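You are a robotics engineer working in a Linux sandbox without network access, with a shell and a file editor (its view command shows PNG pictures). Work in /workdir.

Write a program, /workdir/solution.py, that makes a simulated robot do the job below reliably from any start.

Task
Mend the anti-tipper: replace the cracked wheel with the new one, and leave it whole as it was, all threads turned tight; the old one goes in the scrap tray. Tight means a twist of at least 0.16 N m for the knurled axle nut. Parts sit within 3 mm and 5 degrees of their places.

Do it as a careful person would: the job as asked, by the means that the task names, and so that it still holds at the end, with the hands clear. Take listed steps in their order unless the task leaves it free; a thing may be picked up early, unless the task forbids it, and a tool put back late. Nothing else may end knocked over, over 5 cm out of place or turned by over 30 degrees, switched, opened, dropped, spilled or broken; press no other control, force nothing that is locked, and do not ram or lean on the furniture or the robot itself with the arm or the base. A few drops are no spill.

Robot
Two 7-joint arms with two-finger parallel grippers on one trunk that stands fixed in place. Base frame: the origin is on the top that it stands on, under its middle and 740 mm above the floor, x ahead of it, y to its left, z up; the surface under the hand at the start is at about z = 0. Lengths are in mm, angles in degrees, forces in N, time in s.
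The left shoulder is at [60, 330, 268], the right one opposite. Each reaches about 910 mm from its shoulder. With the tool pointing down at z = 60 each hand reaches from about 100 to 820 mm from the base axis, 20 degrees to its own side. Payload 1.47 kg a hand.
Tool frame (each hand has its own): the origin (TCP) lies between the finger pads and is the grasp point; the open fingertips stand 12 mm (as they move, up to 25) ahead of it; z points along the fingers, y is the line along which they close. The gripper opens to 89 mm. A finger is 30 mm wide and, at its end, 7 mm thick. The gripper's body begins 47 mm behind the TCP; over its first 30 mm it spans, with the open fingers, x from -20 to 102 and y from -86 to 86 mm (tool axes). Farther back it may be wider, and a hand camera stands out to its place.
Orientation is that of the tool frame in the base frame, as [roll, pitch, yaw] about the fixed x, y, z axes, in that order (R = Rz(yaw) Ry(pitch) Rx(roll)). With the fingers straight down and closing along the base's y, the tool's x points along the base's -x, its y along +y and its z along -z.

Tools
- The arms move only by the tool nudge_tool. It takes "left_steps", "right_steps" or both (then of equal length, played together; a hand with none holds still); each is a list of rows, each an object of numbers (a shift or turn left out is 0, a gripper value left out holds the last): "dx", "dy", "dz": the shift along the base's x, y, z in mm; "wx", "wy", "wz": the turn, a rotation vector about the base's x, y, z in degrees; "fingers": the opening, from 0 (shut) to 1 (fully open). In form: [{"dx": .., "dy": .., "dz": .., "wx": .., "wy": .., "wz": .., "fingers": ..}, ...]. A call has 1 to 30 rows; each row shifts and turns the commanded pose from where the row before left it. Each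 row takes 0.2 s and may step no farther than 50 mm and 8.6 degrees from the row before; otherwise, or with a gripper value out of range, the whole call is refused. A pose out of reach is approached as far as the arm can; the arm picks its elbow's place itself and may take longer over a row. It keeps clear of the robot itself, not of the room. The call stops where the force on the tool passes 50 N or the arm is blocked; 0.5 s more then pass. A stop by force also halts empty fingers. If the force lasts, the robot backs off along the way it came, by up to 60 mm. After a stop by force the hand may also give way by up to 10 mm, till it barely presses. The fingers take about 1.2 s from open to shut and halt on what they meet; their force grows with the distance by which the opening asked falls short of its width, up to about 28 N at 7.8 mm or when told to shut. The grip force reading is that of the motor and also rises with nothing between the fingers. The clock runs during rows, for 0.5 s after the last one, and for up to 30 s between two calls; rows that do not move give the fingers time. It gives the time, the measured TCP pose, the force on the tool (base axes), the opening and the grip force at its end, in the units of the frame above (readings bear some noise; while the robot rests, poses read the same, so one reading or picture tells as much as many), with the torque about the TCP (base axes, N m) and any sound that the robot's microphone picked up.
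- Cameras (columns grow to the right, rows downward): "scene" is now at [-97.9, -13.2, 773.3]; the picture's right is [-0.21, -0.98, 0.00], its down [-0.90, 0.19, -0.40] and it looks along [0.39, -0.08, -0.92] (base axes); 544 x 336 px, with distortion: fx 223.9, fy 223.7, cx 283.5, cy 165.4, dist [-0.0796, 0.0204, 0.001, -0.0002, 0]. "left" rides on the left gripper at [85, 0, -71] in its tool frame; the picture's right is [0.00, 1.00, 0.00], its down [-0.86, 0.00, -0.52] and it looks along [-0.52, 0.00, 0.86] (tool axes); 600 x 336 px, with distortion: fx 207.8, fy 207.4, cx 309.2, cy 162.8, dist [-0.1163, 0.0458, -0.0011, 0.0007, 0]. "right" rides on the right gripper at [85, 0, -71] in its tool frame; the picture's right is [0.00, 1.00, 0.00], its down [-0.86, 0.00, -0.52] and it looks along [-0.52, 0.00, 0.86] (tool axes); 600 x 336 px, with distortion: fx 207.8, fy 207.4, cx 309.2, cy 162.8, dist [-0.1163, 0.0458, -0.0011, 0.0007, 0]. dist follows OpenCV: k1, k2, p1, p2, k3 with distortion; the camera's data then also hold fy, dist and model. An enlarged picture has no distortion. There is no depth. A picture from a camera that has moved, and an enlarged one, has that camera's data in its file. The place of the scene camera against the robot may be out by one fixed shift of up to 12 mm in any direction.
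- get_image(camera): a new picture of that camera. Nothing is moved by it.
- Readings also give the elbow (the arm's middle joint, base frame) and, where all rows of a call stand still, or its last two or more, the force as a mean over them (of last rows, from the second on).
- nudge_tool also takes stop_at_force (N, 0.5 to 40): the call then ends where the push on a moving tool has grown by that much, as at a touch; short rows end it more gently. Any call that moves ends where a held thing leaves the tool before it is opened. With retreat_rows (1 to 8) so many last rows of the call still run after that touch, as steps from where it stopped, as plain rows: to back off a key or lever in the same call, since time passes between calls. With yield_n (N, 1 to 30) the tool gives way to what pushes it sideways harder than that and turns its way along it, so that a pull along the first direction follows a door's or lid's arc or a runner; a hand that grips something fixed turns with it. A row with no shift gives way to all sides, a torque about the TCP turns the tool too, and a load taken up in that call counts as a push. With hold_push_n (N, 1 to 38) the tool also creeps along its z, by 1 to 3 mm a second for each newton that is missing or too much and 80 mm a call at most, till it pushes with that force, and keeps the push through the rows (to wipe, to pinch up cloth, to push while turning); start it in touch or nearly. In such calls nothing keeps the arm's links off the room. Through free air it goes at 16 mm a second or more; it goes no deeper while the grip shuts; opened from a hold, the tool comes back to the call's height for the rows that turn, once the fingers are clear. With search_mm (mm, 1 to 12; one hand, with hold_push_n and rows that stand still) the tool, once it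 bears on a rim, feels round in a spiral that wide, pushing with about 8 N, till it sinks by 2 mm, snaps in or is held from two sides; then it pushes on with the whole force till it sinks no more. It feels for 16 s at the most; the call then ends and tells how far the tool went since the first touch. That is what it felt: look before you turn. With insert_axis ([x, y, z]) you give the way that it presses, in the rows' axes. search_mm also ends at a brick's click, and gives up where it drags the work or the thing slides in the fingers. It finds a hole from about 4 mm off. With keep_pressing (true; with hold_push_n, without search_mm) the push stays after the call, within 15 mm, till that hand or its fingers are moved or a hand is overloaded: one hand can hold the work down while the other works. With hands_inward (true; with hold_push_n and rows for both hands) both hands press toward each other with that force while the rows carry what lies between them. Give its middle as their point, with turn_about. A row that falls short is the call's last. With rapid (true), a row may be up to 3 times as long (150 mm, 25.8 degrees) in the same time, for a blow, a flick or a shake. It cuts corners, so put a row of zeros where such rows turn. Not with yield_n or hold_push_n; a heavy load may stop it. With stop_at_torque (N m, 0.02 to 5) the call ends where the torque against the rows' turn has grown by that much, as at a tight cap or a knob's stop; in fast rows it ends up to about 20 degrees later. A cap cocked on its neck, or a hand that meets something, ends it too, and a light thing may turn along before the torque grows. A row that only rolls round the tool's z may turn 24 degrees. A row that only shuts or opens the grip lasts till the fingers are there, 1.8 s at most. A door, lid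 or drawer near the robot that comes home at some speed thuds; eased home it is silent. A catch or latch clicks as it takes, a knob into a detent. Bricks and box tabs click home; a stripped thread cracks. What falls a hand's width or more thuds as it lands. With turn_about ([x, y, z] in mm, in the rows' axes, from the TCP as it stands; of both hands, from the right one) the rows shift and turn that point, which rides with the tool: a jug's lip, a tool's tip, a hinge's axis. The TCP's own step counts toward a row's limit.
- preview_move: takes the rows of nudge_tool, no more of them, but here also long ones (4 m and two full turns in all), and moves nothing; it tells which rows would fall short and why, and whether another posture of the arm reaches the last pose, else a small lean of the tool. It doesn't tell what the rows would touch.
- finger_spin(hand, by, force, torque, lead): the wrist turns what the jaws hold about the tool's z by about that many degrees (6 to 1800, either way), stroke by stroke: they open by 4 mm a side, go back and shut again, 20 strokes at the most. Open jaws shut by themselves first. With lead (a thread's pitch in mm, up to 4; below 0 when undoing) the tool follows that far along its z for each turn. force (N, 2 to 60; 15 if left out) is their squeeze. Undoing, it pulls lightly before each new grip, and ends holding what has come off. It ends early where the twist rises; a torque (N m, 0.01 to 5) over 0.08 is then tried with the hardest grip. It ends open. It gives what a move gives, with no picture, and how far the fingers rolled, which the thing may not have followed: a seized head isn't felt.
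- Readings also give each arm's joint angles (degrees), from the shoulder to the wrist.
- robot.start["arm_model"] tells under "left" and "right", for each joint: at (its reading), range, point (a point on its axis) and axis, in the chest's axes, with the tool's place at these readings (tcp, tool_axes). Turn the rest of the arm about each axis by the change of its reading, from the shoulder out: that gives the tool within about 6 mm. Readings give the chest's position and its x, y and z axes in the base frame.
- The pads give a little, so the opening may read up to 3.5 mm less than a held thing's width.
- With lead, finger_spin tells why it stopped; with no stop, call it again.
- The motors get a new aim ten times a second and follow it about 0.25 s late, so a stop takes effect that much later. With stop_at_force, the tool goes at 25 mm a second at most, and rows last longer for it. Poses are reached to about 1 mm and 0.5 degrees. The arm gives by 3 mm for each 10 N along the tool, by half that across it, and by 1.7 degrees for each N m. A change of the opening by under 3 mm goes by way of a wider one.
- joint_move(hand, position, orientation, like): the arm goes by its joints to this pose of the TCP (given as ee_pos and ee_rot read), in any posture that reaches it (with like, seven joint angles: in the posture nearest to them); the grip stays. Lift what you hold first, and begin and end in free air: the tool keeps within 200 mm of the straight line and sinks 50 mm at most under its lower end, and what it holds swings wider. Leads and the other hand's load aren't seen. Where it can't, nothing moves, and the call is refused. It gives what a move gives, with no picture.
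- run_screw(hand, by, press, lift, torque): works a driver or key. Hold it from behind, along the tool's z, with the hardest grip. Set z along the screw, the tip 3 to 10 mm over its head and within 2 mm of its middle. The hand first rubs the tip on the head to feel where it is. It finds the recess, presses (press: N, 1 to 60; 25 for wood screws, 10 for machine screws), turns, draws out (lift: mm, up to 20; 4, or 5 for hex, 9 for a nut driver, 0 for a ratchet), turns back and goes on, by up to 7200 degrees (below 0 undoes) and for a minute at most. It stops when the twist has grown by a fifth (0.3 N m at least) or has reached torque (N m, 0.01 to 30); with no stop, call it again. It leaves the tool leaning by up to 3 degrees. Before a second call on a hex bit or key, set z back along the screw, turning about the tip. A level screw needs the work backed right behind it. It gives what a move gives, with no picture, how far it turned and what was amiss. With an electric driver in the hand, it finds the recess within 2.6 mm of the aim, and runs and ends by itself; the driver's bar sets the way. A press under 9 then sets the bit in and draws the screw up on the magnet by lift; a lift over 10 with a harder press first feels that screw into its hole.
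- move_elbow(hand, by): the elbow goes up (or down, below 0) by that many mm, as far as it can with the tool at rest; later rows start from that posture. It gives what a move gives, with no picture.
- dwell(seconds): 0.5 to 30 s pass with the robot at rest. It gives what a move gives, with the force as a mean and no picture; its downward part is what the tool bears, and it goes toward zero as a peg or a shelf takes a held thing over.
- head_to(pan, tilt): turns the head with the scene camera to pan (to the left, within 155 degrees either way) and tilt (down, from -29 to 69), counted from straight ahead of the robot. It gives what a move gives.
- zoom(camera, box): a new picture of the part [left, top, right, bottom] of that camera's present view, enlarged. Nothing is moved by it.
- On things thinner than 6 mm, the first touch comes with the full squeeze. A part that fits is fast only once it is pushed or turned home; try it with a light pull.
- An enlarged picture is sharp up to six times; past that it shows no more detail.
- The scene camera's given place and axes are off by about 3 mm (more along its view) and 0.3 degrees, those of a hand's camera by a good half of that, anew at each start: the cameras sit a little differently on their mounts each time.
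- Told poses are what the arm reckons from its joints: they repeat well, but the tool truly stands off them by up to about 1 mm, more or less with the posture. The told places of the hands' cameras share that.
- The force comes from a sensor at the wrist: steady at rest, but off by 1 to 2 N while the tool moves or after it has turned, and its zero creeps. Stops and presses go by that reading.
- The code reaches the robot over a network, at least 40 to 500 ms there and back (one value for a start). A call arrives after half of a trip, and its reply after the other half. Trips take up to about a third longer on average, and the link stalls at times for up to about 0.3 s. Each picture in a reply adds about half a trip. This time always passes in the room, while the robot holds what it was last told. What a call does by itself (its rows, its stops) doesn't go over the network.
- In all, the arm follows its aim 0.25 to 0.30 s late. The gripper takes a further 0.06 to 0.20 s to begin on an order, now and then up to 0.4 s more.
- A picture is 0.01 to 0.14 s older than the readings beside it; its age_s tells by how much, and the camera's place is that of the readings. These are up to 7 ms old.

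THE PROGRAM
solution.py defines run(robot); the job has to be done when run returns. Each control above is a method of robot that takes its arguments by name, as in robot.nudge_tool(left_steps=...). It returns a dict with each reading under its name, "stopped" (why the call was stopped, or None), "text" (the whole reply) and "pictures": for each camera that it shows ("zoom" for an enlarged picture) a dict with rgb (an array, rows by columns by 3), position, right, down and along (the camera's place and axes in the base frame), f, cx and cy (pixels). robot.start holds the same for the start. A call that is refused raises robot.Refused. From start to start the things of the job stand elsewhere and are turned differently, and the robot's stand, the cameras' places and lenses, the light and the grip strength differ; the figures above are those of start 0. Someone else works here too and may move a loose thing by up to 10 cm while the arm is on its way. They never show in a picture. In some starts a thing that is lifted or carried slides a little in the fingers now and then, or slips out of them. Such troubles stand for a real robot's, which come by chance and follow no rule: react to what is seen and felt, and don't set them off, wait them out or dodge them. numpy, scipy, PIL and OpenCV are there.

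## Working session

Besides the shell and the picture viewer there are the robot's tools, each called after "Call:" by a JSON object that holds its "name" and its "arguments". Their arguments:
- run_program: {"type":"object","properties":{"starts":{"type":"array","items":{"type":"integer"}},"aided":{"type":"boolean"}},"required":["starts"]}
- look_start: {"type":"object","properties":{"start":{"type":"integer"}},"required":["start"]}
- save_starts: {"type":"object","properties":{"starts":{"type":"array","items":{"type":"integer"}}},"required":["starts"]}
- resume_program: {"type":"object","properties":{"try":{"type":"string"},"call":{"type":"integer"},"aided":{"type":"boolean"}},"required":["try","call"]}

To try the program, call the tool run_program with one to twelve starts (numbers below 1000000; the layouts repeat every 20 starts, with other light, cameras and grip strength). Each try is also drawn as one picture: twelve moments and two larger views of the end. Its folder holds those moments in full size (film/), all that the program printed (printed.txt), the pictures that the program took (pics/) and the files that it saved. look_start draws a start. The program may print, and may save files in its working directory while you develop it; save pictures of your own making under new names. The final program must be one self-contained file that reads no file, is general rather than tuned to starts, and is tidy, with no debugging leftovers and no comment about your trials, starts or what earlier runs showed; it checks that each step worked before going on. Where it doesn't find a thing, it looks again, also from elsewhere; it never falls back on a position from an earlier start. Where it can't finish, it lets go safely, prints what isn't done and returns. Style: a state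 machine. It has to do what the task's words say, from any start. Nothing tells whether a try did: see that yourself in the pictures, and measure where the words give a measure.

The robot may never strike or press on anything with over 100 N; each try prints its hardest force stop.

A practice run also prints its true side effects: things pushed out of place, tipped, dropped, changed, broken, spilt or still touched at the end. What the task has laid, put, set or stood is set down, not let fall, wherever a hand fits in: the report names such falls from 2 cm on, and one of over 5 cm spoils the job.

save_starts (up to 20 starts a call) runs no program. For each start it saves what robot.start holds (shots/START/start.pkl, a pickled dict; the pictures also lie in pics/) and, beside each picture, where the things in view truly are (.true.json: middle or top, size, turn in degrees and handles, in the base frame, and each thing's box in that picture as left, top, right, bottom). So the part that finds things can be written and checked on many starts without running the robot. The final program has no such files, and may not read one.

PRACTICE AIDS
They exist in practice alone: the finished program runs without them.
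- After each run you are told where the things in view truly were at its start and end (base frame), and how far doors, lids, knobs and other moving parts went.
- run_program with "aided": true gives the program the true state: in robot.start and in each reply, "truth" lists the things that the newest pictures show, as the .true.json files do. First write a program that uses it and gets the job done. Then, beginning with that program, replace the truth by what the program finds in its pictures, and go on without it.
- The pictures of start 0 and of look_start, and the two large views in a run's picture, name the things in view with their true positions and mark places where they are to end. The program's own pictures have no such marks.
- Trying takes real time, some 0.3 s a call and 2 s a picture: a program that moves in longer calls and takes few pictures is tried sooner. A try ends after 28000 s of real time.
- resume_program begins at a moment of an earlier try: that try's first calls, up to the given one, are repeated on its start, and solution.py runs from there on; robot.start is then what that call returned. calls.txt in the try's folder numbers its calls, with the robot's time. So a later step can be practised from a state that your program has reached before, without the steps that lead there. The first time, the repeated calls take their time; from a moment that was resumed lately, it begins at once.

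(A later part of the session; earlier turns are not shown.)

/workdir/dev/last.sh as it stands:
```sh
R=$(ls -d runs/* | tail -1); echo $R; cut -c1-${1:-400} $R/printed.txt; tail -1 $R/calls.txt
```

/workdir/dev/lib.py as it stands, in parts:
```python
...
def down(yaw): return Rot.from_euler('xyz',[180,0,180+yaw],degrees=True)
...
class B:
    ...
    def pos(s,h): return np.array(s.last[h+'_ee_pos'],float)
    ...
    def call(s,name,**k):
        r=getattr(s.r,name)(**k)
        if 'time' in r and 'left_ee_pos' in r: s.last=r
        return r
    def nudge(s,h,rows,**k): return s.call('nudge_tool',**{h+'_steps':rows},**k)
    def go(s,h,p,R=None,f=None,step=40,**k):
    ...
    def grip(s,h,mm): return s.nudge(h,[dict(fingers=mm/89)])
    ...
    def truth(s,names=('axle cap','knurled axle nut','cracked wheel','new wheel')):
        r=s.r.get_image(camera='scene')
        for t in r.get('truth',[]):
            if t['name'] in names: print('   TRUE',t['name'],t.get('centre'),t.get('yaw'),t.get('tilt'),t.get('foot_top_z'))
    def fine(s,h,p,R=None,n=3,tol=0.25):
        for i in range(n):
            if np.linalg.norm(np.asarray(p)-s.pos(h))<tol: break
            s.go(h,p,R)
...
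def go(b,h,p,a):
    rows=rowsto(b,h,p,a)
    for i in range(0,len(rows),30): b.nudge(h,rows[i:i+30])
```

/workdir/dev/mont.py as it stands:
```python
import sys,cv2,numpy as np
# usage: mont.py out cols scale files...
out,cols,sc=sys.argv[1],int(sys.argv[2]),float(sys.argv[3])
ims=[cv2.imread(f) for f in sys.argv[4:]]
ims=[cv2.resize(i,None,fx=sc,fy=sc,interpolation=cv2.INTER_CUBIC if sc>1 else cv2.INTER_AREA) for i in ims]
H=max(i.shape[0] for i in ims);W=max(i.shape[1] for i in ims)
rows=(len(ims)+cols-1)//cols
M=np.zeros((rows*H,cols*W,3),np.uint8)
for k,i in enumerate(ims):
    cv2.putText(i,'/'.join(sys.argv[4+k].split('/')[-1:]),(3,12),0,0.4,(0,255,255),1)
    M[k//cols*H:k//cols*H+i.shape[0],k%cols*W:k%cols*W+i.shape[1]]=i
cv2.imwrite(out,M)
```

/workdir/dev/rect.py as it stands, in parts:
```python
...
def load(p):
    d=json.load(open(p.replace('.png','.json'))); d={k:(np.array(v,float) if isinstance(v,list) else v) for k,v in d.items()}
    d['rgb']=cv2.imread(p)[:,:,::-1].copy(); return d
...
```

View /workdir/pics/v.png

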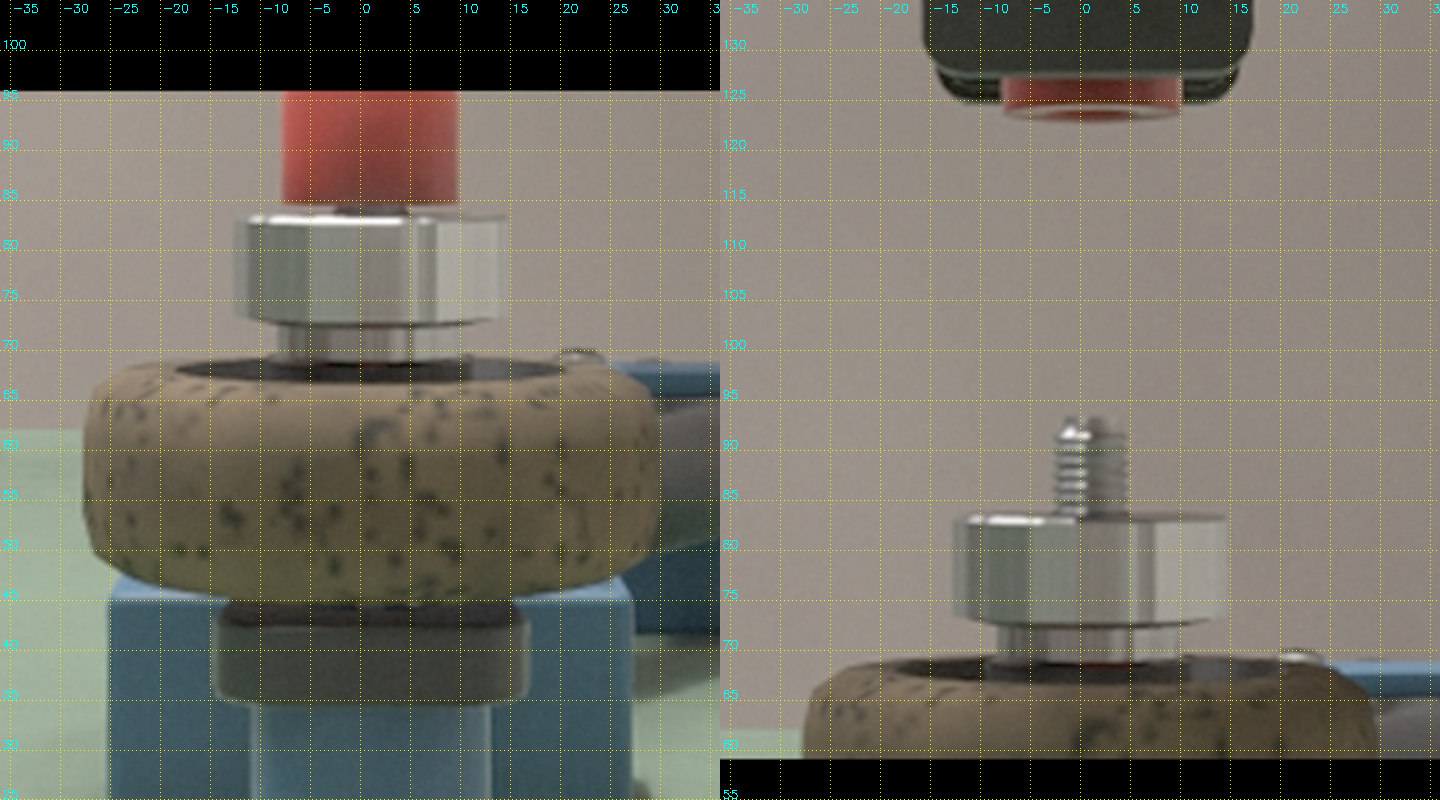

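```bash
cd /workdir && ls shots/0 shots/0/pics && python3 - <<'E'
import json,glob
for s in range(20):
    seen={}
    for f in sorted(glob.glob(f'shots/{s}/pics/*.true.json')):
        d=json.load(open(f))
        L=d if isinstance(d,list) else d.get('things',d)
        for t in L: seen[t['name']]=t
    if s==0:
        for k,t in seen.items(): print(t)
    print(s,[(k[:9],t.get('size'),t.get('yaw')) for k,t in seen.items() if k in('cracked wheel','new wheel','axle cap','knurled axle nut','scrap tray')])
E
```

```text
shots/0:
pics
start.pkl

shots/0/pics:
000_left.json
000_left.png
000_left.true.json
000_right.json
000_right.png
000_right.true.json
000_scene.json
000_scene.png
000_scene.true.json
{'name': 'new wheel', 'centre': [271.0, -8.0, 11.0], 'size': [57.0, 57.0, 22.0], 'yaw': 129.0, 'tilt': 0, 'foot_top_z': [0.0, 22.0], 'box': [253, 150, 268, 165]}
{'name': 'knurled axle nut', 'centre': [250.0, -100.0, 74.0], 'size': [27.0, 27.0, 14.0], 'yaw': -90.0, 'tilt': 0, 'foot_top_z': [67.0, 81.0], 'box': [282, 146, 290, 155]}
{'name': 'axle cap', 'centre': [250.0, -100.0, 89.0], 'size': [18.0, 18.0, 16.0], 'yaw': -90.0, 'tilt': 0, 'foot_top_z': [82.0, 97.0], 'box': [283, 146, 288, 152]}
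{'name': 'cracked wheel', 'centre': [250.0, -100.0, 55.0], 'size': [57.0, 57.0, 22.0], 'yaw': -90.0, 'tilt': 0, 'foot_top_z': [44.0, 66.0], 'box': [277, 145, 293, 161]}
{'name': 'scrap tray', 'centre': [233.0, 183.0, 15.0], 'size': [140.0, 110.0, 30.0], 'yaw': -69.0, 'tilt': 0, 'foot_top_z': [0.0, 30.0], 'box': [187, 155, 234, 199]}
{'name': 'wheel leaflet', 'centre': [518.0, -142.0, 133.0], 'size': [420.0, 193.0, 265.0], 'yaw': -82.0, 'tilt': 0, 'foot_top_z': [0.0, 265.0], 'box': [219, 32, 336, 134]}
{'name': 'angle bracket', 'centre': [435.0, 220.0, 30.0], 'size': [60.0, 40.0, 60.0], 'yaw': -65.0, 'tilt': 0, 'foot_top_z': [0.0, 60.0], 'box': [185, 126, 208, 141]}
{'name': 'safety goggles', 'centre': [540.0, 230.0, 37.0], 'size': [164.0, 159.0, 76.0], 'yaw': -96.0, 'tilt': 1, 'foot_top_z': [-1.0, 76.0], 'box': [171, 95, 213, 128]}
{'name': 'masking tape', 'centre': [540.0, -440.0, 13.0], 'size': [112.0, 112.0, 25.0], 'yaw': -90.0, 'tilt': 0, 'foot_top_z': [0.0, 25.0], 'box': [335, 74, 360, 98]}
{'name': 'marker pen', 'centre': [435.0, -490.0, 9.0], 'size': [135.0, 20.0, 18.0], 'yaw': -82.0, 'tilt': 0, 'foot_top_z': [0.0, 18.0], 'box': [350, 97, 380, 110]}
{'name': 'tape measure', 'centre': [670.0, -430.0, 33.0], 'size': [72.0, 32.0, 67.0], 'yaw': -70.0, 'tilt': 1, 'foot_top_z': [0.0, 67.0]}
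{'name': 'sanding block', 'centre': [430.0, 370.0, 15.0], 'size': [110.0, 62.0, 30.0], 'yaw': -78.0, 'tilt': 0, 'foot_top_z': [0.0, 30.0], 'box': [144, 127, 176, 152]}
{'name': 'box of wood screws', 'centre': [665.0, 220.0, 26.0], 'size': [112.0, 72.0, 52.0], 'yaw': -85.0, 'tilt': 0, 'foot_top_z': [0.0, 52.0], 'box': [180, 75, 209, 98]}
0 [('new wheel', [57.0, 57.0, 22.0], 129.0), ('knurled a', [27.0, 27.0, 14.0], -90.0), ('axle cap', [18.0, 18.0, 16.0], -90.0), ('cracked w', [57.0, 57.0, 22.0], -90.0), ('scrap tra', [140.0, 110.0, 30.0], -69.0)]
1 [('new wheel', [57.0, 57.0, 22.0], 59.0), ('knurled a', [27.0, 27.0, 14.0], -90.0), ('axle cap', [18.0, 18.0, 16.0], -90.0), ('cracked w', [57.0, 57.0, 22.0], -90.0), ('scrap tra', [140.0, 110.0, 30.0], -8.0)]
2 [('new wheel', [57.0, 57.0, 22.0], -54.0), ('knurled a', [27.0, 27.0, 14.0], -90.0), ('axle cap', [18.0, 18.0, 16.0], -90.0), ('cracked w', [57.0, 57.0, 22.0], -90.0), ('scrap tra', [140.0, 110.0, 30.0], -65.0)]
3 [('new wheel', [57.0, 57.0, 22.0], 126.0), ('knurled a', [27.0, 27.0, 14.0], -90.0), ('axle cap', [18.0, 18.0, 16.0], -90.0), ('cracked w', [57.0, 57.0, 22.0], -90.0), ('scrap tra', [140.0, 110.0, 30.0], -95.0)]
4 [('new wheel', [57.0, 57.0, 22.0], 95.0), ('knurled a', [27.0, 27.0, 14.0], -90.0), ('axle cap', [18.0, 18.0, 16.0], -90.0), ('cracked w', [57.0, 57.0, 22.0], -90.0), ('scrap tra', [140.0, 110.0, 30.0], 109.0)]
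5 [('new wheel', [57.0, 57.0, 22.0], 97.0), ('knurled a', [27.0, 27.0, 14.0], -90.0), ('axle cap', [18.0, 18.0, 16.0], -90.0), ('cracked w', [57.0, 57.0, 22.0], -90.0), ('scrap tra', [134.0, 104.0], 19.0)]
6 [('new wheel', [57.0, 57.0, 22.0], -43.0), ('knurled a', [27.0, 27.0, 14.0], -90.0), ('axle cap', [18.0, 18.0, 16.0], -90.0), ('cracked w', [57.0, 57.0, 22.0], -90.0), ('scrap tra', [140.0, 110.0, 30.0], -78.0)]
7 [('new wheel', [57.0, 57.0, 22.0], -142.0), ('knurled a', [27.0, 27.0, 14.0], -90.0), ('axle cap', [18.0, 18.0, 16.0], -90.0), ('cracked w', [57.0, 57.0, 22.0], -90.0), ('scrap tra', [140.0, 110.0, 30.0], -73.0)]
8 [('new wheel', [57.0, 57.0, 22.0], -61.0), ('knurled a', [27.0, 27.0, 14.0], -90.0), ('axle cap', [18.0, 18.0, 16.0], -90.0), ('cracked w', [57.0, 57.0, 22.0], -90.0), ('scrap tra', [140.0, 110.0, 30.0], -79.0)]
9 [('new wheel', [57.0, 57.0, 22.0], 51.0), ('knurled a', [27.0, 27.0, 14.0], -90.0), ('axle cap', [18.0, 18.0, 16.0], -90.0), ('cracked w', [57.0, 57.0, 22.0], -90.0), ('scrap tra', [134.0, 104.0], 87.0)]
10 [('new wheel', [57.0, 57.0, 22.0], 27.0), ('knurled a', [27.0, 27.0, 14.0], -90.0), ('axle cap', [18.0, 18.0, 16.0], -90.0), ('cracked w', [57.0, 57.0, 22.0], -90.0), ('scrap tra', [134.0, 104.0], -109.0)]
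11 [('new wheel', [57.0, 57.0, 22.0], 65.0), ('knurled a', [27.0, 27.0, 14.0], -90.0), ('axle cap', [18.0, 18.0, 16.0], -90.0), ('cracked w', [57.0, 57.0, 22.0], -90.0), ('scrap tra', [140.0, 110.0, 30.0], -96.0)]
12 [('new wheel', [57.0, 57.0, 22.0], 104.0), ('knurled a', [27.0, 27.0, 14.0], -90.0), ('axle cap', [18.0, 18.0, 16.0], -90.0), ('cracked w', [57.0, 57.0, 22.0], -90.0), ('scrap tra', [140.0, 110.0, 30.0], 50.0)]
13 [('new wheel', [57.0, 57.0, 22.0], 168.0), ('knurled a', [27.0, 27.0, 14.0], -90.0), ('axle cap', [18.0, 18.0, 16.0], -90.0), ('cracked w', [57.0, 57.0, 22.0], -90.0), ('scrap tra', [140.0, 110.0, 30.0], 78.0)]
14 [('new wheel', [57.0, 57.0, 22.0], 149.0), ('knurled a', [27.0, 27.0, 14.0], -90.0), ('axle cap', [18.0, 18.0, 16.0], -90.0), ('cracked w', [57.0, 57.0, 22.0], -90.0), ('scrap tra', [134.0, 104.0], -97.0)]
15 [('new wheel', [57.0, 57.0, 22.0], 160.0), ('knurled a', [27.0, 27.0, 14.0], -90.0), ('axle cap', [18.0, 18.0, 16.0], -90.0), ('cracked w', [57.0, 57.0, 22.0], -90.0), ('scrap tra', [134.0, 104.0], -99.0)]
16 [('new wheel', [57.0, 57.0, 22.0], 22.0), ('knurled a', [27.0, 27.0, 14.0], -90.0), ('axle cap', [18.0, 18.0, 16.0], -90.0), ('cracked w', [57.0, 57.0, 22.0], -90.0), ('scrap tra', [140.0, 110.0, 30.0], 102.0)]
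17 [('new wheel', [57.0, 57.0, 22.0], 78.0), ('knurled a', [27.0, 27.0, 14.0], -90.0), ('axle cap', [18.0, 18.0, 16.0], -90.0), ('cracked w', [57.0, 57.0, 22.0], -90.0), ('scrap tra', [140.0, 110.0, 30.0], -82.0)]
18 [('new wheel', [57.0, 57.0, 22.0], 82.0), ('knurled a', [27.0, 27.0, 14.0], -90.0), ('axle cap', [18.0, 18.0, 16.0], -90.0), ('cracked w', [57.0, 57.0, 22.0], -90.0), ('scrap tra', [140.0, 110.0, 30.0], -80.0)]
19 [('new wheel', [57.0, 57.0, 22.0], 44.0), ('knurled a', [27.0, 27.0, 14.0], -90.0), ('axle cap', [18.0, 18.0, 16.0], -90.0), ('cracked w', [57.0, 57.0, 22.0], -90.0), ('scrap tra', [134.0, 104.0], -111.0)]
```

```bash
cd /workdir && ls runs/013_start4 runs/013_start4/pics && cat dev/e9.py | head -40 && cat dev/kin.py
```

```text
runs/013_start4:
a.png
b.png
calls.txt
film
film.png
pics
printed.txt
solution.py
truth.json

runs/013_start4/pics:
000_left.json
000_left.png
000_right.json
000_right.png
000_scene.json
000_scene.png
004_scene.json
004_scene.png
005_zoom.json
005_zoom.png
006_zoom.json
006_zoom.png
007_zoom.json
007_zoom.png
020_left.json
020_left.png
021_zoom.json
021_zoom.png
023_left.json
023_left.png
024_zoom.json
024_zoom.png
def run(robot):
    b=B(robot)
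    b.go('left',[300,250,380]); b.go('right',[300,-300,380])
    def pv(h,p,yaw):
        d=np.asarray(p,float)-b.pos(h)
        cur=(b.last[h+'_ee_rot'][2]-180)
        w=(yaw-cur+180)%360-180
        r=robot.preview_move(**{h+'_steps':[dict(dx=d[0],dy=d[1],wz=w/2),dict(wz=w/2),dict(dz=d[2])]})
        print(h,p,yaw,{k:v for k,v in r.items() if k not in('pictures','truth')})
    for p in ([76,-117,24],[103,-30,24],[119,0,24],[79,227,24],[150,0,68]):
        for yaw in (0,-90,-170): pv('right',p,yaw)
        for yaw in (0,90,170): pv('left',p,yaw)
    # left hand looks level at the right gripper and the post
    r=b.call('joint_move',hand='right',position=[300,-100,250],orientation=[180,0,90]); b.show('right'); print(r['right_joint angles'])
    R=Rot.from_euler('x',-59,degrees=True)*down(90)
    print(R.as_matrix())
    r=b.call('joint_move',hand='left',position=[300,200,330],orientation=list(down(90).as_euler('xyz',degrees=True))); b.show('left'); print(r['left_joint angles'])
    R=Rot.from_euler('x',-59,degrees=True)*down(-90)
    b.go('left',[300,200,330],Rot.from_euler('x',-50,degrees=True)*down(90)); b.show('left')
    robot.get_image(camera='left')
    b.go('left',[300,200,330],down(90))
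    b.go('left',[250,250,330],down(150))
    robot.get_image(camera='left')
    robot.get_image(camera='scene')
import numpy as np
from scipy.spatial.transform import Rotation as Rot
class Arm:
    def __init__(s,start,h):
        m=start['arm_model'][h]
        s.q0=np.array(m['at']); s.rng=np.array(m['range']); s.P=np.array(m['point'])+start['chest position']; s.A=np.array(m['axis']); s.A/=np.linalg.norm(s.A,axis=1)[:,None]
        s.tcp=np.array(m['tcp'])+start['chest position']; s.R=np.array(m['tool_axes']).T
    def fk(s,q):
        R=np.eye(3);t=np.zeros(3);P=[];A=[]
        for i in range(7):
            P.append(R@s.P[i]+t);A.append(R@s.A[i])
            r=Rot.from_rotvec(s.A[i]*np.radians(q[i]-s.q0[i])).as_matrix()
            t=R@(s.P[i]-r@s.P[i])+t; R=R@r
        return R@s.tcp+t,R@s.R,np.array(P),np.array(A)
    def ik(s,p,Rt,q,it=100):
        q=np.array(q,float)
        for _ in range(it):
            t,R,P,A=s.fk(q)
            e=np.r_[p-t,300*Rot.from_matrix(Rt@R.T).as_rotvec()]
            if np.linalg.norm(e)<0.05: break
            J=np.vstack([np.cross(A,t-P).T,300*A.T])
            dq=np.degrees(J.T@np.linalg.solve(J@J.T+25*np.eye(6),e))
            q=np.clip(q+dq*min(1,15/np.abs(dq).max()),s.rng[:,0],s.rng[:,1])
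        return q,np.linalg.norm(e)
```

```bash
cd /workdir && python3 dev/mont.py pics/v.png 3 1 runs/013_start4/pics/00[567]_zoom.png runs/013_start9/pics/00[567]_zoom.png runs/013_start4/pics/02[14]_zoom.png runs/013_start4/pics/023_left.png && ls runs/00[4-9]_start0/*.png runs/010_start0/*.png | tr '\n' ' ' && cat dev/e8.py | head -50
```

```text
runs/004_start0/a.png runs/004_start0/b.png runs/004_start0/c.png runs/004_start0/d.png runs/004_start0/film.png runs/005_start0/a.png runs/005_start0/film.png runs/006_start0/a.png runs/006_start0/b.png runs/006_start0/c.png runs/006_start0/d.png runs/006_start0/e.png runs/006_start0/f.png runs/006_start0/film.png runs/006_start0/g.png runs/006_start0/h.png runs/007_start0/film.png runs/007_start0/s0.png runs/007_start0/s1.png runs/007_start0/s2.png runs/008_start0/a.png runs/008_start0/b.png runs/008_start0/c.png runs/008_start0/d.png runs/008_start0/e.png runs/008_start0/f.png runs/008_start0/film.png runs/008_start0/g.png runs/008_start0/h.png runs/009_start0/a.png runs/009_start0/b.png runs/009_start0/c.png runs/009_start0/d0.png runs/009_start0/film.png runs/010_start0/d0.png runs/010_start0/d1.png runs/010_start0/d2.png runs/010_start0/d3.png runs/010_start0/e.png runs/010_start0/film.png def run(robot):
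    b=B(robot); h='right'; D=down(0)
    b.call('dwell',seconds=0.5)
    def tq(tag):
        T=[];
        for i in range(3):
            b.call('dwell',seconds=0.5); T.append(b.last[h+'_wrist_torque'][2])
        print(tag,'yaw',b.last[h+'_ee_rot'][2],'Tz',T,'F',b.last[h+'_mean force'],'z',b.pos(h),'j7',b.last[h+'_joint angles'][6],b.last['stopped'],[l for l in b.last['text'].split('\n') if 'heard' in l])
    def row(w,**k):
        r=b.nudge(h,[dict(wz=w)],**k); print('   row',w,r[h+'_wrist_torque'][2],r['stopped'],[l for l in r['text'].split('\n') if 'heard' in l])
    b.go(h,[250,-100,94],down(-40))
    tq('open')
    b.grip(h,0); tq('shut')
    for i in range(8):
        row(0.5); tq('undo')
    for i in range(8):
        row(3); tq('undo')
    b.truth(['knurled axle nut'])
    for i in range(30):
        row(-2); tq('tighten')
        if b.last[h+'_wrist_torque'][2]>0.7: break
    b.truth(['knurled axle nut'])
    b.grip(h,42); tq('open')
    b.truth(['knurled axle nut'])
```

View /workdir/pics/v.png

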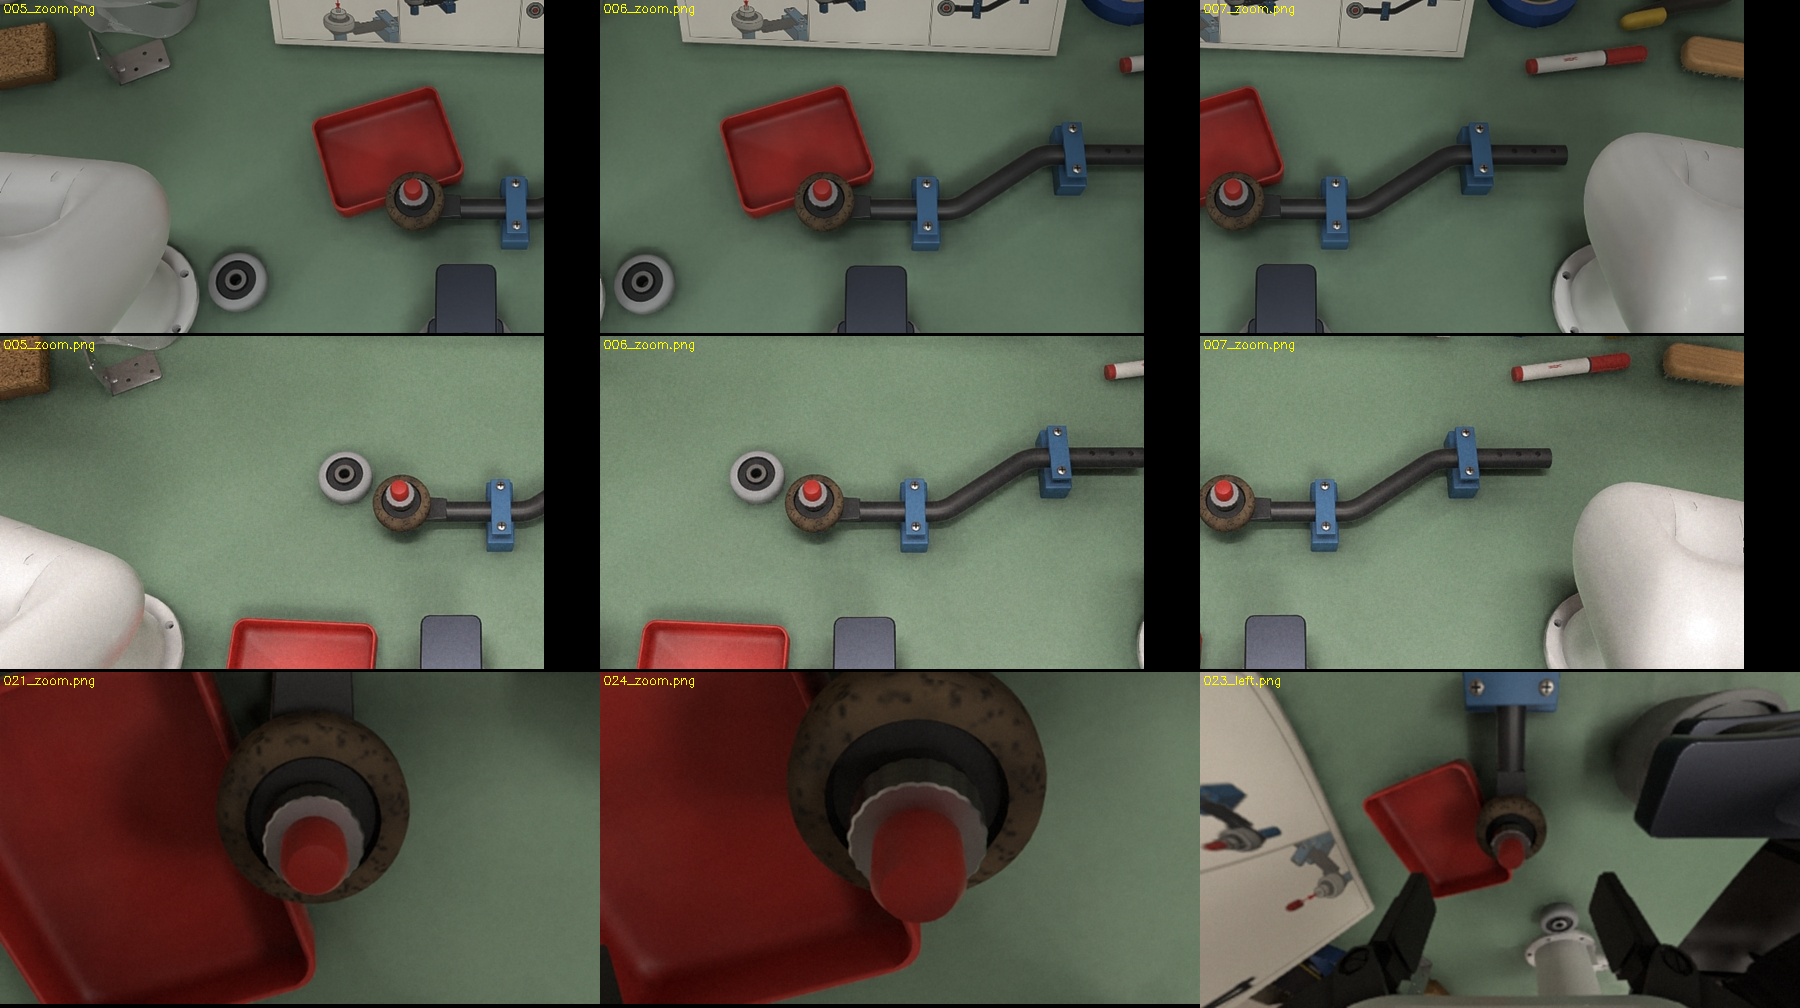

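```bash
cd /workdir && python3 dev/mont.py pics/v.png 4 0.75 runs/006_start0/[a-h].png runs/008_start0/[a-h].png runs/009_start0/[a-c].png runs/010_start0/e.png
```

```text
(no output)
```

View /workdir/pics/v.png

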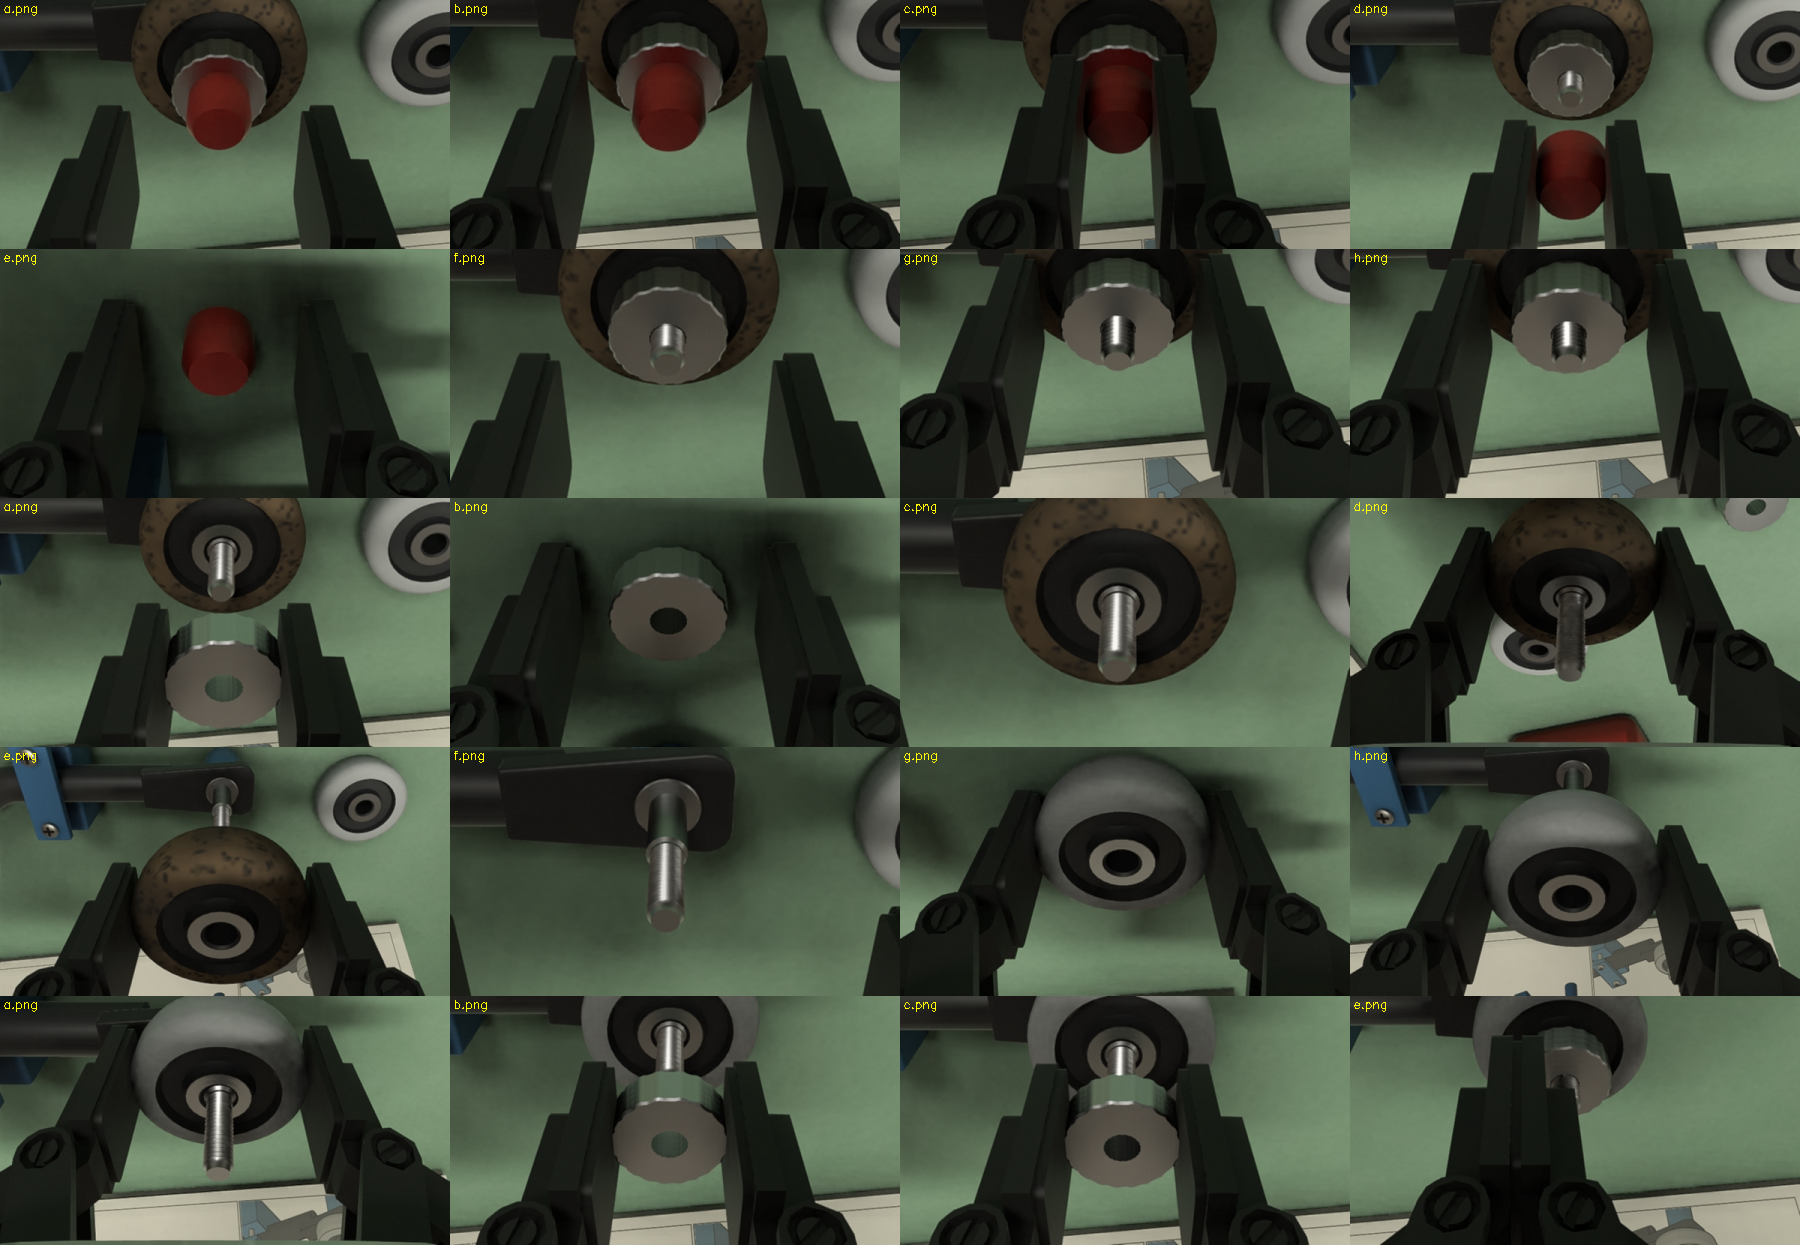

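```bash
cd /workdir && sed -n '120,160p' runs/009_start0/calls.txt | cut -c1-170; cat dev/e6.py | head -40; tail -3 runs/010_start0/calls.txt | cut -c1-150; tail -12 runs/011_start0/calls.txt | cut -c1-150
```

```text
120 334.9 s get_image
121 335.3 s zoom
122 335.7 s get_image
123 337.1 s dwell
124 338.1 s nudge_tool
125 339.9 s nudge_tool
126 341.8 s nudge_tool
127 343.6 s nudge_tool
128 345.4 s nudge_tool
129 347.2 s nudge_tool
130 348.6 s nudge_tool
131 348.9 s get_image
132 349.3 s get_image
133 349.6 s zoom
134 351.2 s nudge_tool
135 352.6 s nudge_tool
136 353.0 s get_image
137 354.5 s nudge_tool
138 356.1 s nudge_tool
139 357.4 s nudge_tool
140 359.0 s nudge_tool
141 360.6 s nudge_tool
142 361.8 s nudge_tool
143 362.8 s nudge_tool
144 363.0 s get_image
145 363.4 s get_image
146 363.8 s zoom
147 365.9 s nudge_tool
148 368.1 s nudge_tool
149 368.4 s get_image
150 368.8 s get_image
151 369.2 s zoom
152 392.9 s finger_spin
153 393.1 s get_image
154 393.6 s get_image
155 393.9 s zoom
def run(robot):
    b=B(robot); h='right'; D=down(0)
    b.call('dwell',seconds=0.5)
    b.go(h,[250,-100.5,120],D);b.show(h)
    for i in range(6):
        b.nudge(h,[dict(dz=-2)]*5,stop_at_force=6); b.show(h,'lower')
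        if b.last['stopped']: break
    b.truth(['new wheel'])
    b.zoom(h,[250,-100,70],70,'a.png')
    b.grip(h,75); b.show(h)
    b.go(h,[250,-100,150],D,f=45/89);b.show(h)
    b.truth(['new wheel'])
    b.go(h,[170,-100,150],D)
    b.go(h,[170,-100,60],D)
    b.go(h,[170,-100,27],D); b.show(h)
    b.grip(h,0); b.show(h)
    b.go(h,[170,-100,140],D)
    b.go(h,[250,-100,140],D)
    b.go(h,[250,-100,125],D); b.show(h)
    b.truth(['knurled axle nut'])
    b.zoom(h,[250,-100,100],50,'b.png')
    for i in range(6):
        b.nudge(h,[dict(dz=-1)]*6,stop_at_force=4); b.show(h,'lower')
        if b.last['stopped']: break
    b.truth(['knurled axle nut'])
    b.zoom(h,[250,-100,90],50,'c.png')
    for i in range(5):
        b.call('finger_spin',hand=h,by=720,force=30,lead=1.25,torque=0.25); b.show(h,'spin')
        b.truth(['knurled axle nut'])
        b.zoom(h,[250,-100,90],50,'d%d.png'%i)
        if 'stopped' in b.last['text']: break
217 617.8 s nudge_tool
218 618.8 s nudge_tool
219 619.0 s get_image
232 271.8 s dwell
233 273.0 s dwell
234 274.1 s nudge_tool
235 275.4 s dwell
236 276.6 s dwell
237 277.9 s dwell
238 278.1 s get_image
239 279.7 s nudge_tool
240 280.9 s dwell
241 282.2 s dwell
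242 283.5 s dwell
243 283.8 s get_image
```

```bash
cd /workdir && cat > dev/e12.py <<'E'
def run(robot):
    b=B(robot); h='right'; D=down(0)
    b.call('dwell',seconds=0.5)
    def sh(tag):
        r=b.last
        extra=[l[:200] for l in r['text'].split('\n') if not l.startswith(('left','right','chest','head','time'))]
        print(tag,r['time'],r[h+'_ee_pos'],r[h+'_ee_rot'],'F',r[h+'_ft_force'],r[h+'_opening'],extra)
    sh('start')
    for d in [(0.3,0,0)]*4+[(-0.3,0,0)]*4+[(0,0,0)]*2+[(0,0,2),(0,0,-2)]*2:
        b.nudge(h,[dict(dx=d[0],dy=d[1],dz=d[2])]); print(d,b.last[h+'_ee_pos'],b.last[h+'_ee_rot'])
    for off,kw in (((1.0,0),dict(yield_n=1,hold_push_n=6)),((1.8,0),dict(yield_n=1,hold_push_n=6)),((0,-1.5),dict(yield_n=2)),((-2.5,1),dict(hold_push_n=6,search_mm=4))):
        b.go(h,[250+off[0],-100+off[1],122],D); b.fine(h,[250+off[0],-100+off[1],122],D); sh('over %s %s'%(off,kw))
        b.nudge(h,[dict(dz=-1)]*10,stop_at_force=3); sh(' touch')
        if 'hold_push_n' in kw: b.nudge(h,[dict(dz=0)]*10,**kw)
        else: b.nudge(h,[dict(dz=-1)]*8,stop_at_force=10,**kw)
        sh(' in')
        b.call('dwell',seconds=0.5); sh(' rest')
        b.truth(['knurled axle nut'])
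        b.nudge(h,[dict(dz=(124-b.pos(h)[2])/8)]*8); sh(' up')
E
cat dev/lib.py dev/e12.py > solution.py
```

```text
(no output)
```

Call:
{"name": "resume_program", "arguments": {"try": "runs/009_start0", "call": 146, "aided": true}}

```text
start 0: the program ran to its end; ended at 435 s after 51 calls; force stops 0; side effects: aw nut is still touched; picture: runs/016_start0/film.png
truly, at the start (base frame, mm): new wheel middle [271.0, -8.0, 11.0], turned 129.0 degrees; knurled axle nut middle [250.0, -100.0, 74.0], turned -90.0 degrees; axle cap middle [250.0, -100.0, 89.0], turned -90.0 degrees; cracked wheel middle [250.0, -100.0, 55.0], turned -90.0 degrees; scrap tray top [233.0, 183.0, 4.0], turned -69.0 degrees; wheel leaflet middle [518.0, -142.0, 133.0], turned -82.0 degrees; angle bracket middle [435.0, 220.0, 30.0], turned -65.0 degrees; safety goggles middle [540.0, 230.0, 37.0], turned -96.0 degrees; masking tape middle [540.0, -440.0, 13.0], turned -90.0 degrees; scrap tray middle [233.0, 183.0, 15.0], turned -69.0 degrees; marker pen middle [435.0, -490.0, 9.0], turned -82.0 degrees; tape measure middle [670.0, -430.0, 33.0], turned -70.0 degrees; sanding block middle [430.0, 370.0, 15.0], turned -78.0 degrees; box of wood screws middle [665.0, 220.0, 26.0], turned -85.0 degrees
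truly, at the end (base frame, mm): new wheel middle [250.0, -100.0, 55.0], turned 130.0 degrees; knurled axle nut middle [250.0, -100.0, 105.0], turned -90.0 degrees; axle cap middle [180.0, -170.0, 8.0], turned -90.0 degrees; cracked wheel middle [232.0, 182.0, 15.0], turned -179.0 degrees; scrap tray top [233.0, 183.0, 4.0], turned -69.0 degrees; wheel leaflet middle [518.0, -142.0, 133.0], turned -82.0 degrees; scrap tray middle [233.0, 183.0, 15.0], turned -69.0 degrees; sanding block middle [430.0, 370.0, 15.0], turned -78.0 degrees; angle bracket middle [435.0, 220.0, 30.0], turned -65.0 degrees; glue bottle middle [530.0, 400.0, 88.0], turned -80.0 degrees; safety goggles middle [540.0, 230.0, 37.0], turned -96.0 degrees; marker pen middle [435.0, -490.0, 9.0], turned -82.0 degrees
 F [0.0, 0.8, -0.2] 26.8 []
 rest 390.0 [249.4, -101.0, 103.0] [179.9, -0.4, -179.9] F [-0.1, 0.5, -0.6] 26.8 []
   TRUE knurled axle nut [250.0, -101.0, 83.0] -90.0 1 [76.0, 90.0]
 up 392.8 [249.2, -100.8, 123.6] [179.9, -0.4, -179.9] F [0.0, -0.1, -0.6] 26.8 []
over (1.8, 0) {'yield_n': 1, 'hold_push_n': 6} 396.8 [252.4, -99.4, 121.7] [179.9, -0.4, -179.9] F [0.2, 0.2, -0.4] 26.8 []
 touch 399.3 [252.1, -99.7, 116.8] [-180.0, -0.4, -179.9] F [-0.2, -0.3, 0.8] 26.8 ["stopped in row 8 (right hand): the force on the tool changed by as much as was asked; the commanded pose now lies on the row's line, as far along as the tool got"]
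 in 402.1 [252.3, -99.5, 116.8] [179.8, -0.5, -179.8] F [-1.7, -0.7, 7.1] 26.8 []
 rest 403.4 [252.4, -99.5, 116.8] [179.8, -0.4, -179.8] F [-1.6, -0.9, 7.1] 26.8 []
   TRUE knurled axle nut [253.0, -99.0, 97.0] -90.0 1 [90.0, 105.0]
 up 406.2 [252.0, -100.6, 121.7] [179.9, -0.4, -179.8] F [-0.3, -0.2, -0.6] 26.8 []
over (0, -1.5) {'yield_n': 2} 410.4 [250.6, -101.8, 122.2] [179.9, -0.4, 179.7] F [-0.1, -0.4, -0.5] 26.8 []
 touch 413.0 [250.2, -100.9, 115.6] [179.9, -0.5, 179.7] F [-0.4, 0.1, 0.6] 26.8 ["stopped in row 10 (right hand): the force on the tool changed by as much as was asked; the commanded pose now lies on the row's line, as far along as the tool got"]
 in 415.4 [249.7, -100.7, 108.2] [179.9, -0.5, 179.7] F [-1.9, 1.9, 0.5] 26.8 []
 rest 416.7 [249.7, -100.8, 108.1] [179.9, -0.5, 179.7] F [-2.0, 1.6, 0.4] 26.8 []
   TRUE knurled axle nut [251.0, -100.0, 89.0] -90.0 1 [81.0, 96.0]
 up 419.5 [250.0, -101.7, 123.8] [179.9, -0.4, 179.6] F [-0.2, 0.2, -0.7] 26.8 []
over (-2.5, 1) {'hold_push_n': 6, 'search_mm': 4} 423.6 [247.4, -98.9, 121.0] [-179.9, 0.1, 179.6] F [0.1, 0.0, -0.6] 26.8 []
 touch 425.8 [247.4, -98.4, 116.7] [-180.0, 0.1, 179.6] F [0.0, 0.1, 0.4] 26.8 ["stopped in row 7 (right hand): the force on the tool changed by as much as was asked; the commanded pose now lies on the row's line, as far along as the tool got"]
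 in 431.1 [249.1, -100.0, 100.3] [180.0, 0.0, 179.7] F [0.6, 0.4, 0.6] 26.8 ['the right tool went since the first touch: [1.9, -1.9, -16.3]', 'stopped in row 10 (right hand): it sank and bears again, or is held from two sides; the commanded pose is now the measured one']
 rest 432.4 [249.1, -100.0, 100.3] [180.0, 0.0, 179.6] F [0.0, 0.1, 0.0] 26.8 []
   TRUE knurled axle nut [250.0, -100.0, 81.0] -90.0 0 [74.0, 88.0]
 up 435.2 [249.0, -100.3, 124.5] [180.0, 0.0, 179.6] F [-0.1, -0.3, -0.7] 26.8 []
```

```bash
cd /workdir && sh dev/last.sh 170 | head -22
```

```text
runs/016_start0
start 365.2 [249.3, -99.9, 125.5] [-180.0, 0.1, -179.9] F [-0.4, -0.4, -0.5] 26.8 []
(0.3, 0, 0) [249.3, -99.9, 125.5] [-180.0, 0.1, -179.9]
(0.3, 0, 0) [250.8, -99.1, 125.5] [-179.9, 0.1, -179.9]
(0.3, 0, 0) [250.7, -99.2, 125.4] [-180.0, 0.1, -179.9]
(0.3, 0, 0) [250.7, -99.2, 125.4] [-180.0, 0.1, -179.9]
(-0.3, 0, 0) [250.7, -99.2, 125.5] [-180.0, 0.1, -179.9]
(-0.3, 0, 0) [250.7, -99.2, 125.5] [-180.0, 0.1, -179.9]
(-0.3, 0, 0) [249.5, -98.7, 124.9] [-179.9, 0.1, -179.9]
(-0.3, 0, 0) [249.6, -98.7, 125.0] [-180.0, 0.1, -179.9]
(0, 0, 0) [249.6, -98.7, 125.0] [-180.0, 0.1, -179.9]
(0, 0, 0) [249.6, -98.7, 125.0] [-180.0, 0.1, -179.9]
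(0, 0, 2) [249.5, -98.8, 127.4] [-180.0, 0.1, 179.6]
(0, 0, -2) [249.5, -99.3, 125.4] [-179.9, 0.1, 179.6]
(0, 0, 2) [249.2, -99.1, 127.3] [-180.0, 0.1, 179.6]
(0, 0, -2) [249.3, -99.5, 124.8] [-179.9, 0.1, 179.6]
over (1.0, 0) {'yield_n': 1, 'hold_push_n': 6} 383.5 [251.5, -100.1, 122.1] [179.9, -0.5, -179.9] F [0.0, -0.3, -0.8] 26.8 []
 touch 385.9 [250.9, -100.5, 116.6] [180.0, -0.5, -179.9] F [-0.8, 0.0, 0.2] 26.8 ["stopped in row 8 (right hand): the force on the tool changed by as much as was asked; 
 in 388.8 [249.4, -101.0, 103.0] [180.0, -0.4, -179.9] F [0.0, 0.8, -0.2] 26.8 []
 rest 390.0 [249.4, -101.0, 103.0] [179.9, -0.4, -179.9] F [-0.1, 0.5, -0.6] 26.8 []
   TRUE knurled axle nut [250.0, -101.0, 83.0] -90.0 1 [76.0, 90.0]
 up 392.8 [249.2, -100.8, 123.6] [179.9, -0.4, -179.9] F [0.0, -0.1, -0.6] 26.8 []
```

```bash
cd /workdir && cat > dev/e13.py <<'E'
def run(robot):
    b=B(robot); h='right'; D=down(0)
    b.call('dwell',seconds=0.5)
    def sh(tag):
        r=b.last
        extra=[l[:110] for l in r['text'].split('\n') if not l.startswith(('left','right','chest','head','time'))]
        print(tag,r['time'],r[h+'_ee_pos'],r[h+'_ee_rot'],'F',r[h+'_ft_force'],r[h+'_opening'],extra)
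    sh('start')
    for off in ((1.5,0),(-2.5,2),(3.5,-1)):
        b.go(h,[250+off[0],-100+off[1],122],D); sh('over %s'%(off,))
        b.nudge(h,[dict(dz=-2)]*8,stop_at_force=3); sh(' touch')
        for i in range(4):
            b.nudge(h,[dict(dz=0)]*10,hold_push_n=6,search_mm=4); sh(' in')
            if b.pos(h)[2]<71: break
        b.truth(['new wheel'])
        if off[0]<3: b.nudge(h,[dict(dz=(124-b.pos(h)[2])/8)]*8); sh(' up')
    b.grip(h,75); b.go(h,[250,-100,150],D,f=45/89); b.truth(['new wheel'])
    b.go(h,[170,-100,150],D); b.go(h,[170,-100,27],D); b.grip(h,0); b.go(h,[170,-100,140],D); b.go(h,[251,-100,125],D)
    b.nudge(h,[dict(dz=-2)]*8,stop_at_force=3); sh(' touch')
    b.nudge(h,[dict(dz=0)]*10,hold_push_n=6,search_mm=4); sh(' in')
    for i in range(5):
        b.call('finger_spin',hand=h,by=1440,force=30,lead=1.25,torque=0.25); sh('spin')
        b.truth(['knurled axle nut'])
        if 'stopped' in b.last['text']: break
    b.nudge(h,[dict(dz=10)]*5); go(b,h,[180,-170,150],180); b.go(h,[180,-170,150],D,f=40/89); b.go(h,[180,-170,28],D); b.grip(h,0); sh('cap')
    b.go(h,[180,-170,140],D); b.go(h,[250,-100,140],D)
    for off,F in (((0,0),6),((2.5,-1),10),((-3,2),20)):
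        b.go(h,[250+off[0],-100+off[1],124],D); sh('over %s'%(off,))
        b.nudge(h,[dict(dz=-2)]*10,stop_at_force=3); sh(' touch')
        b.nudge(h,[dict(dz=0)]*10,hold_push_n=F,search_mm=4); sh(' in')
        b.truth(['axle cap'])
        b.nudge(h,[dict(dz=-1)]*10,stop_at_force=20); sh(' press')
        b.truth(['axle cap'])
        if F<20: b.nudge(h,[dict(dz=(124-b.pos(h)[2])/8)]*8); sh(' up')
    b.grip(h,40); b.go(h,[250,-100,150],D); b.truth()
E
cat dev/lib.py dev/e13.py > solution.py
```

```text
(no output)
```

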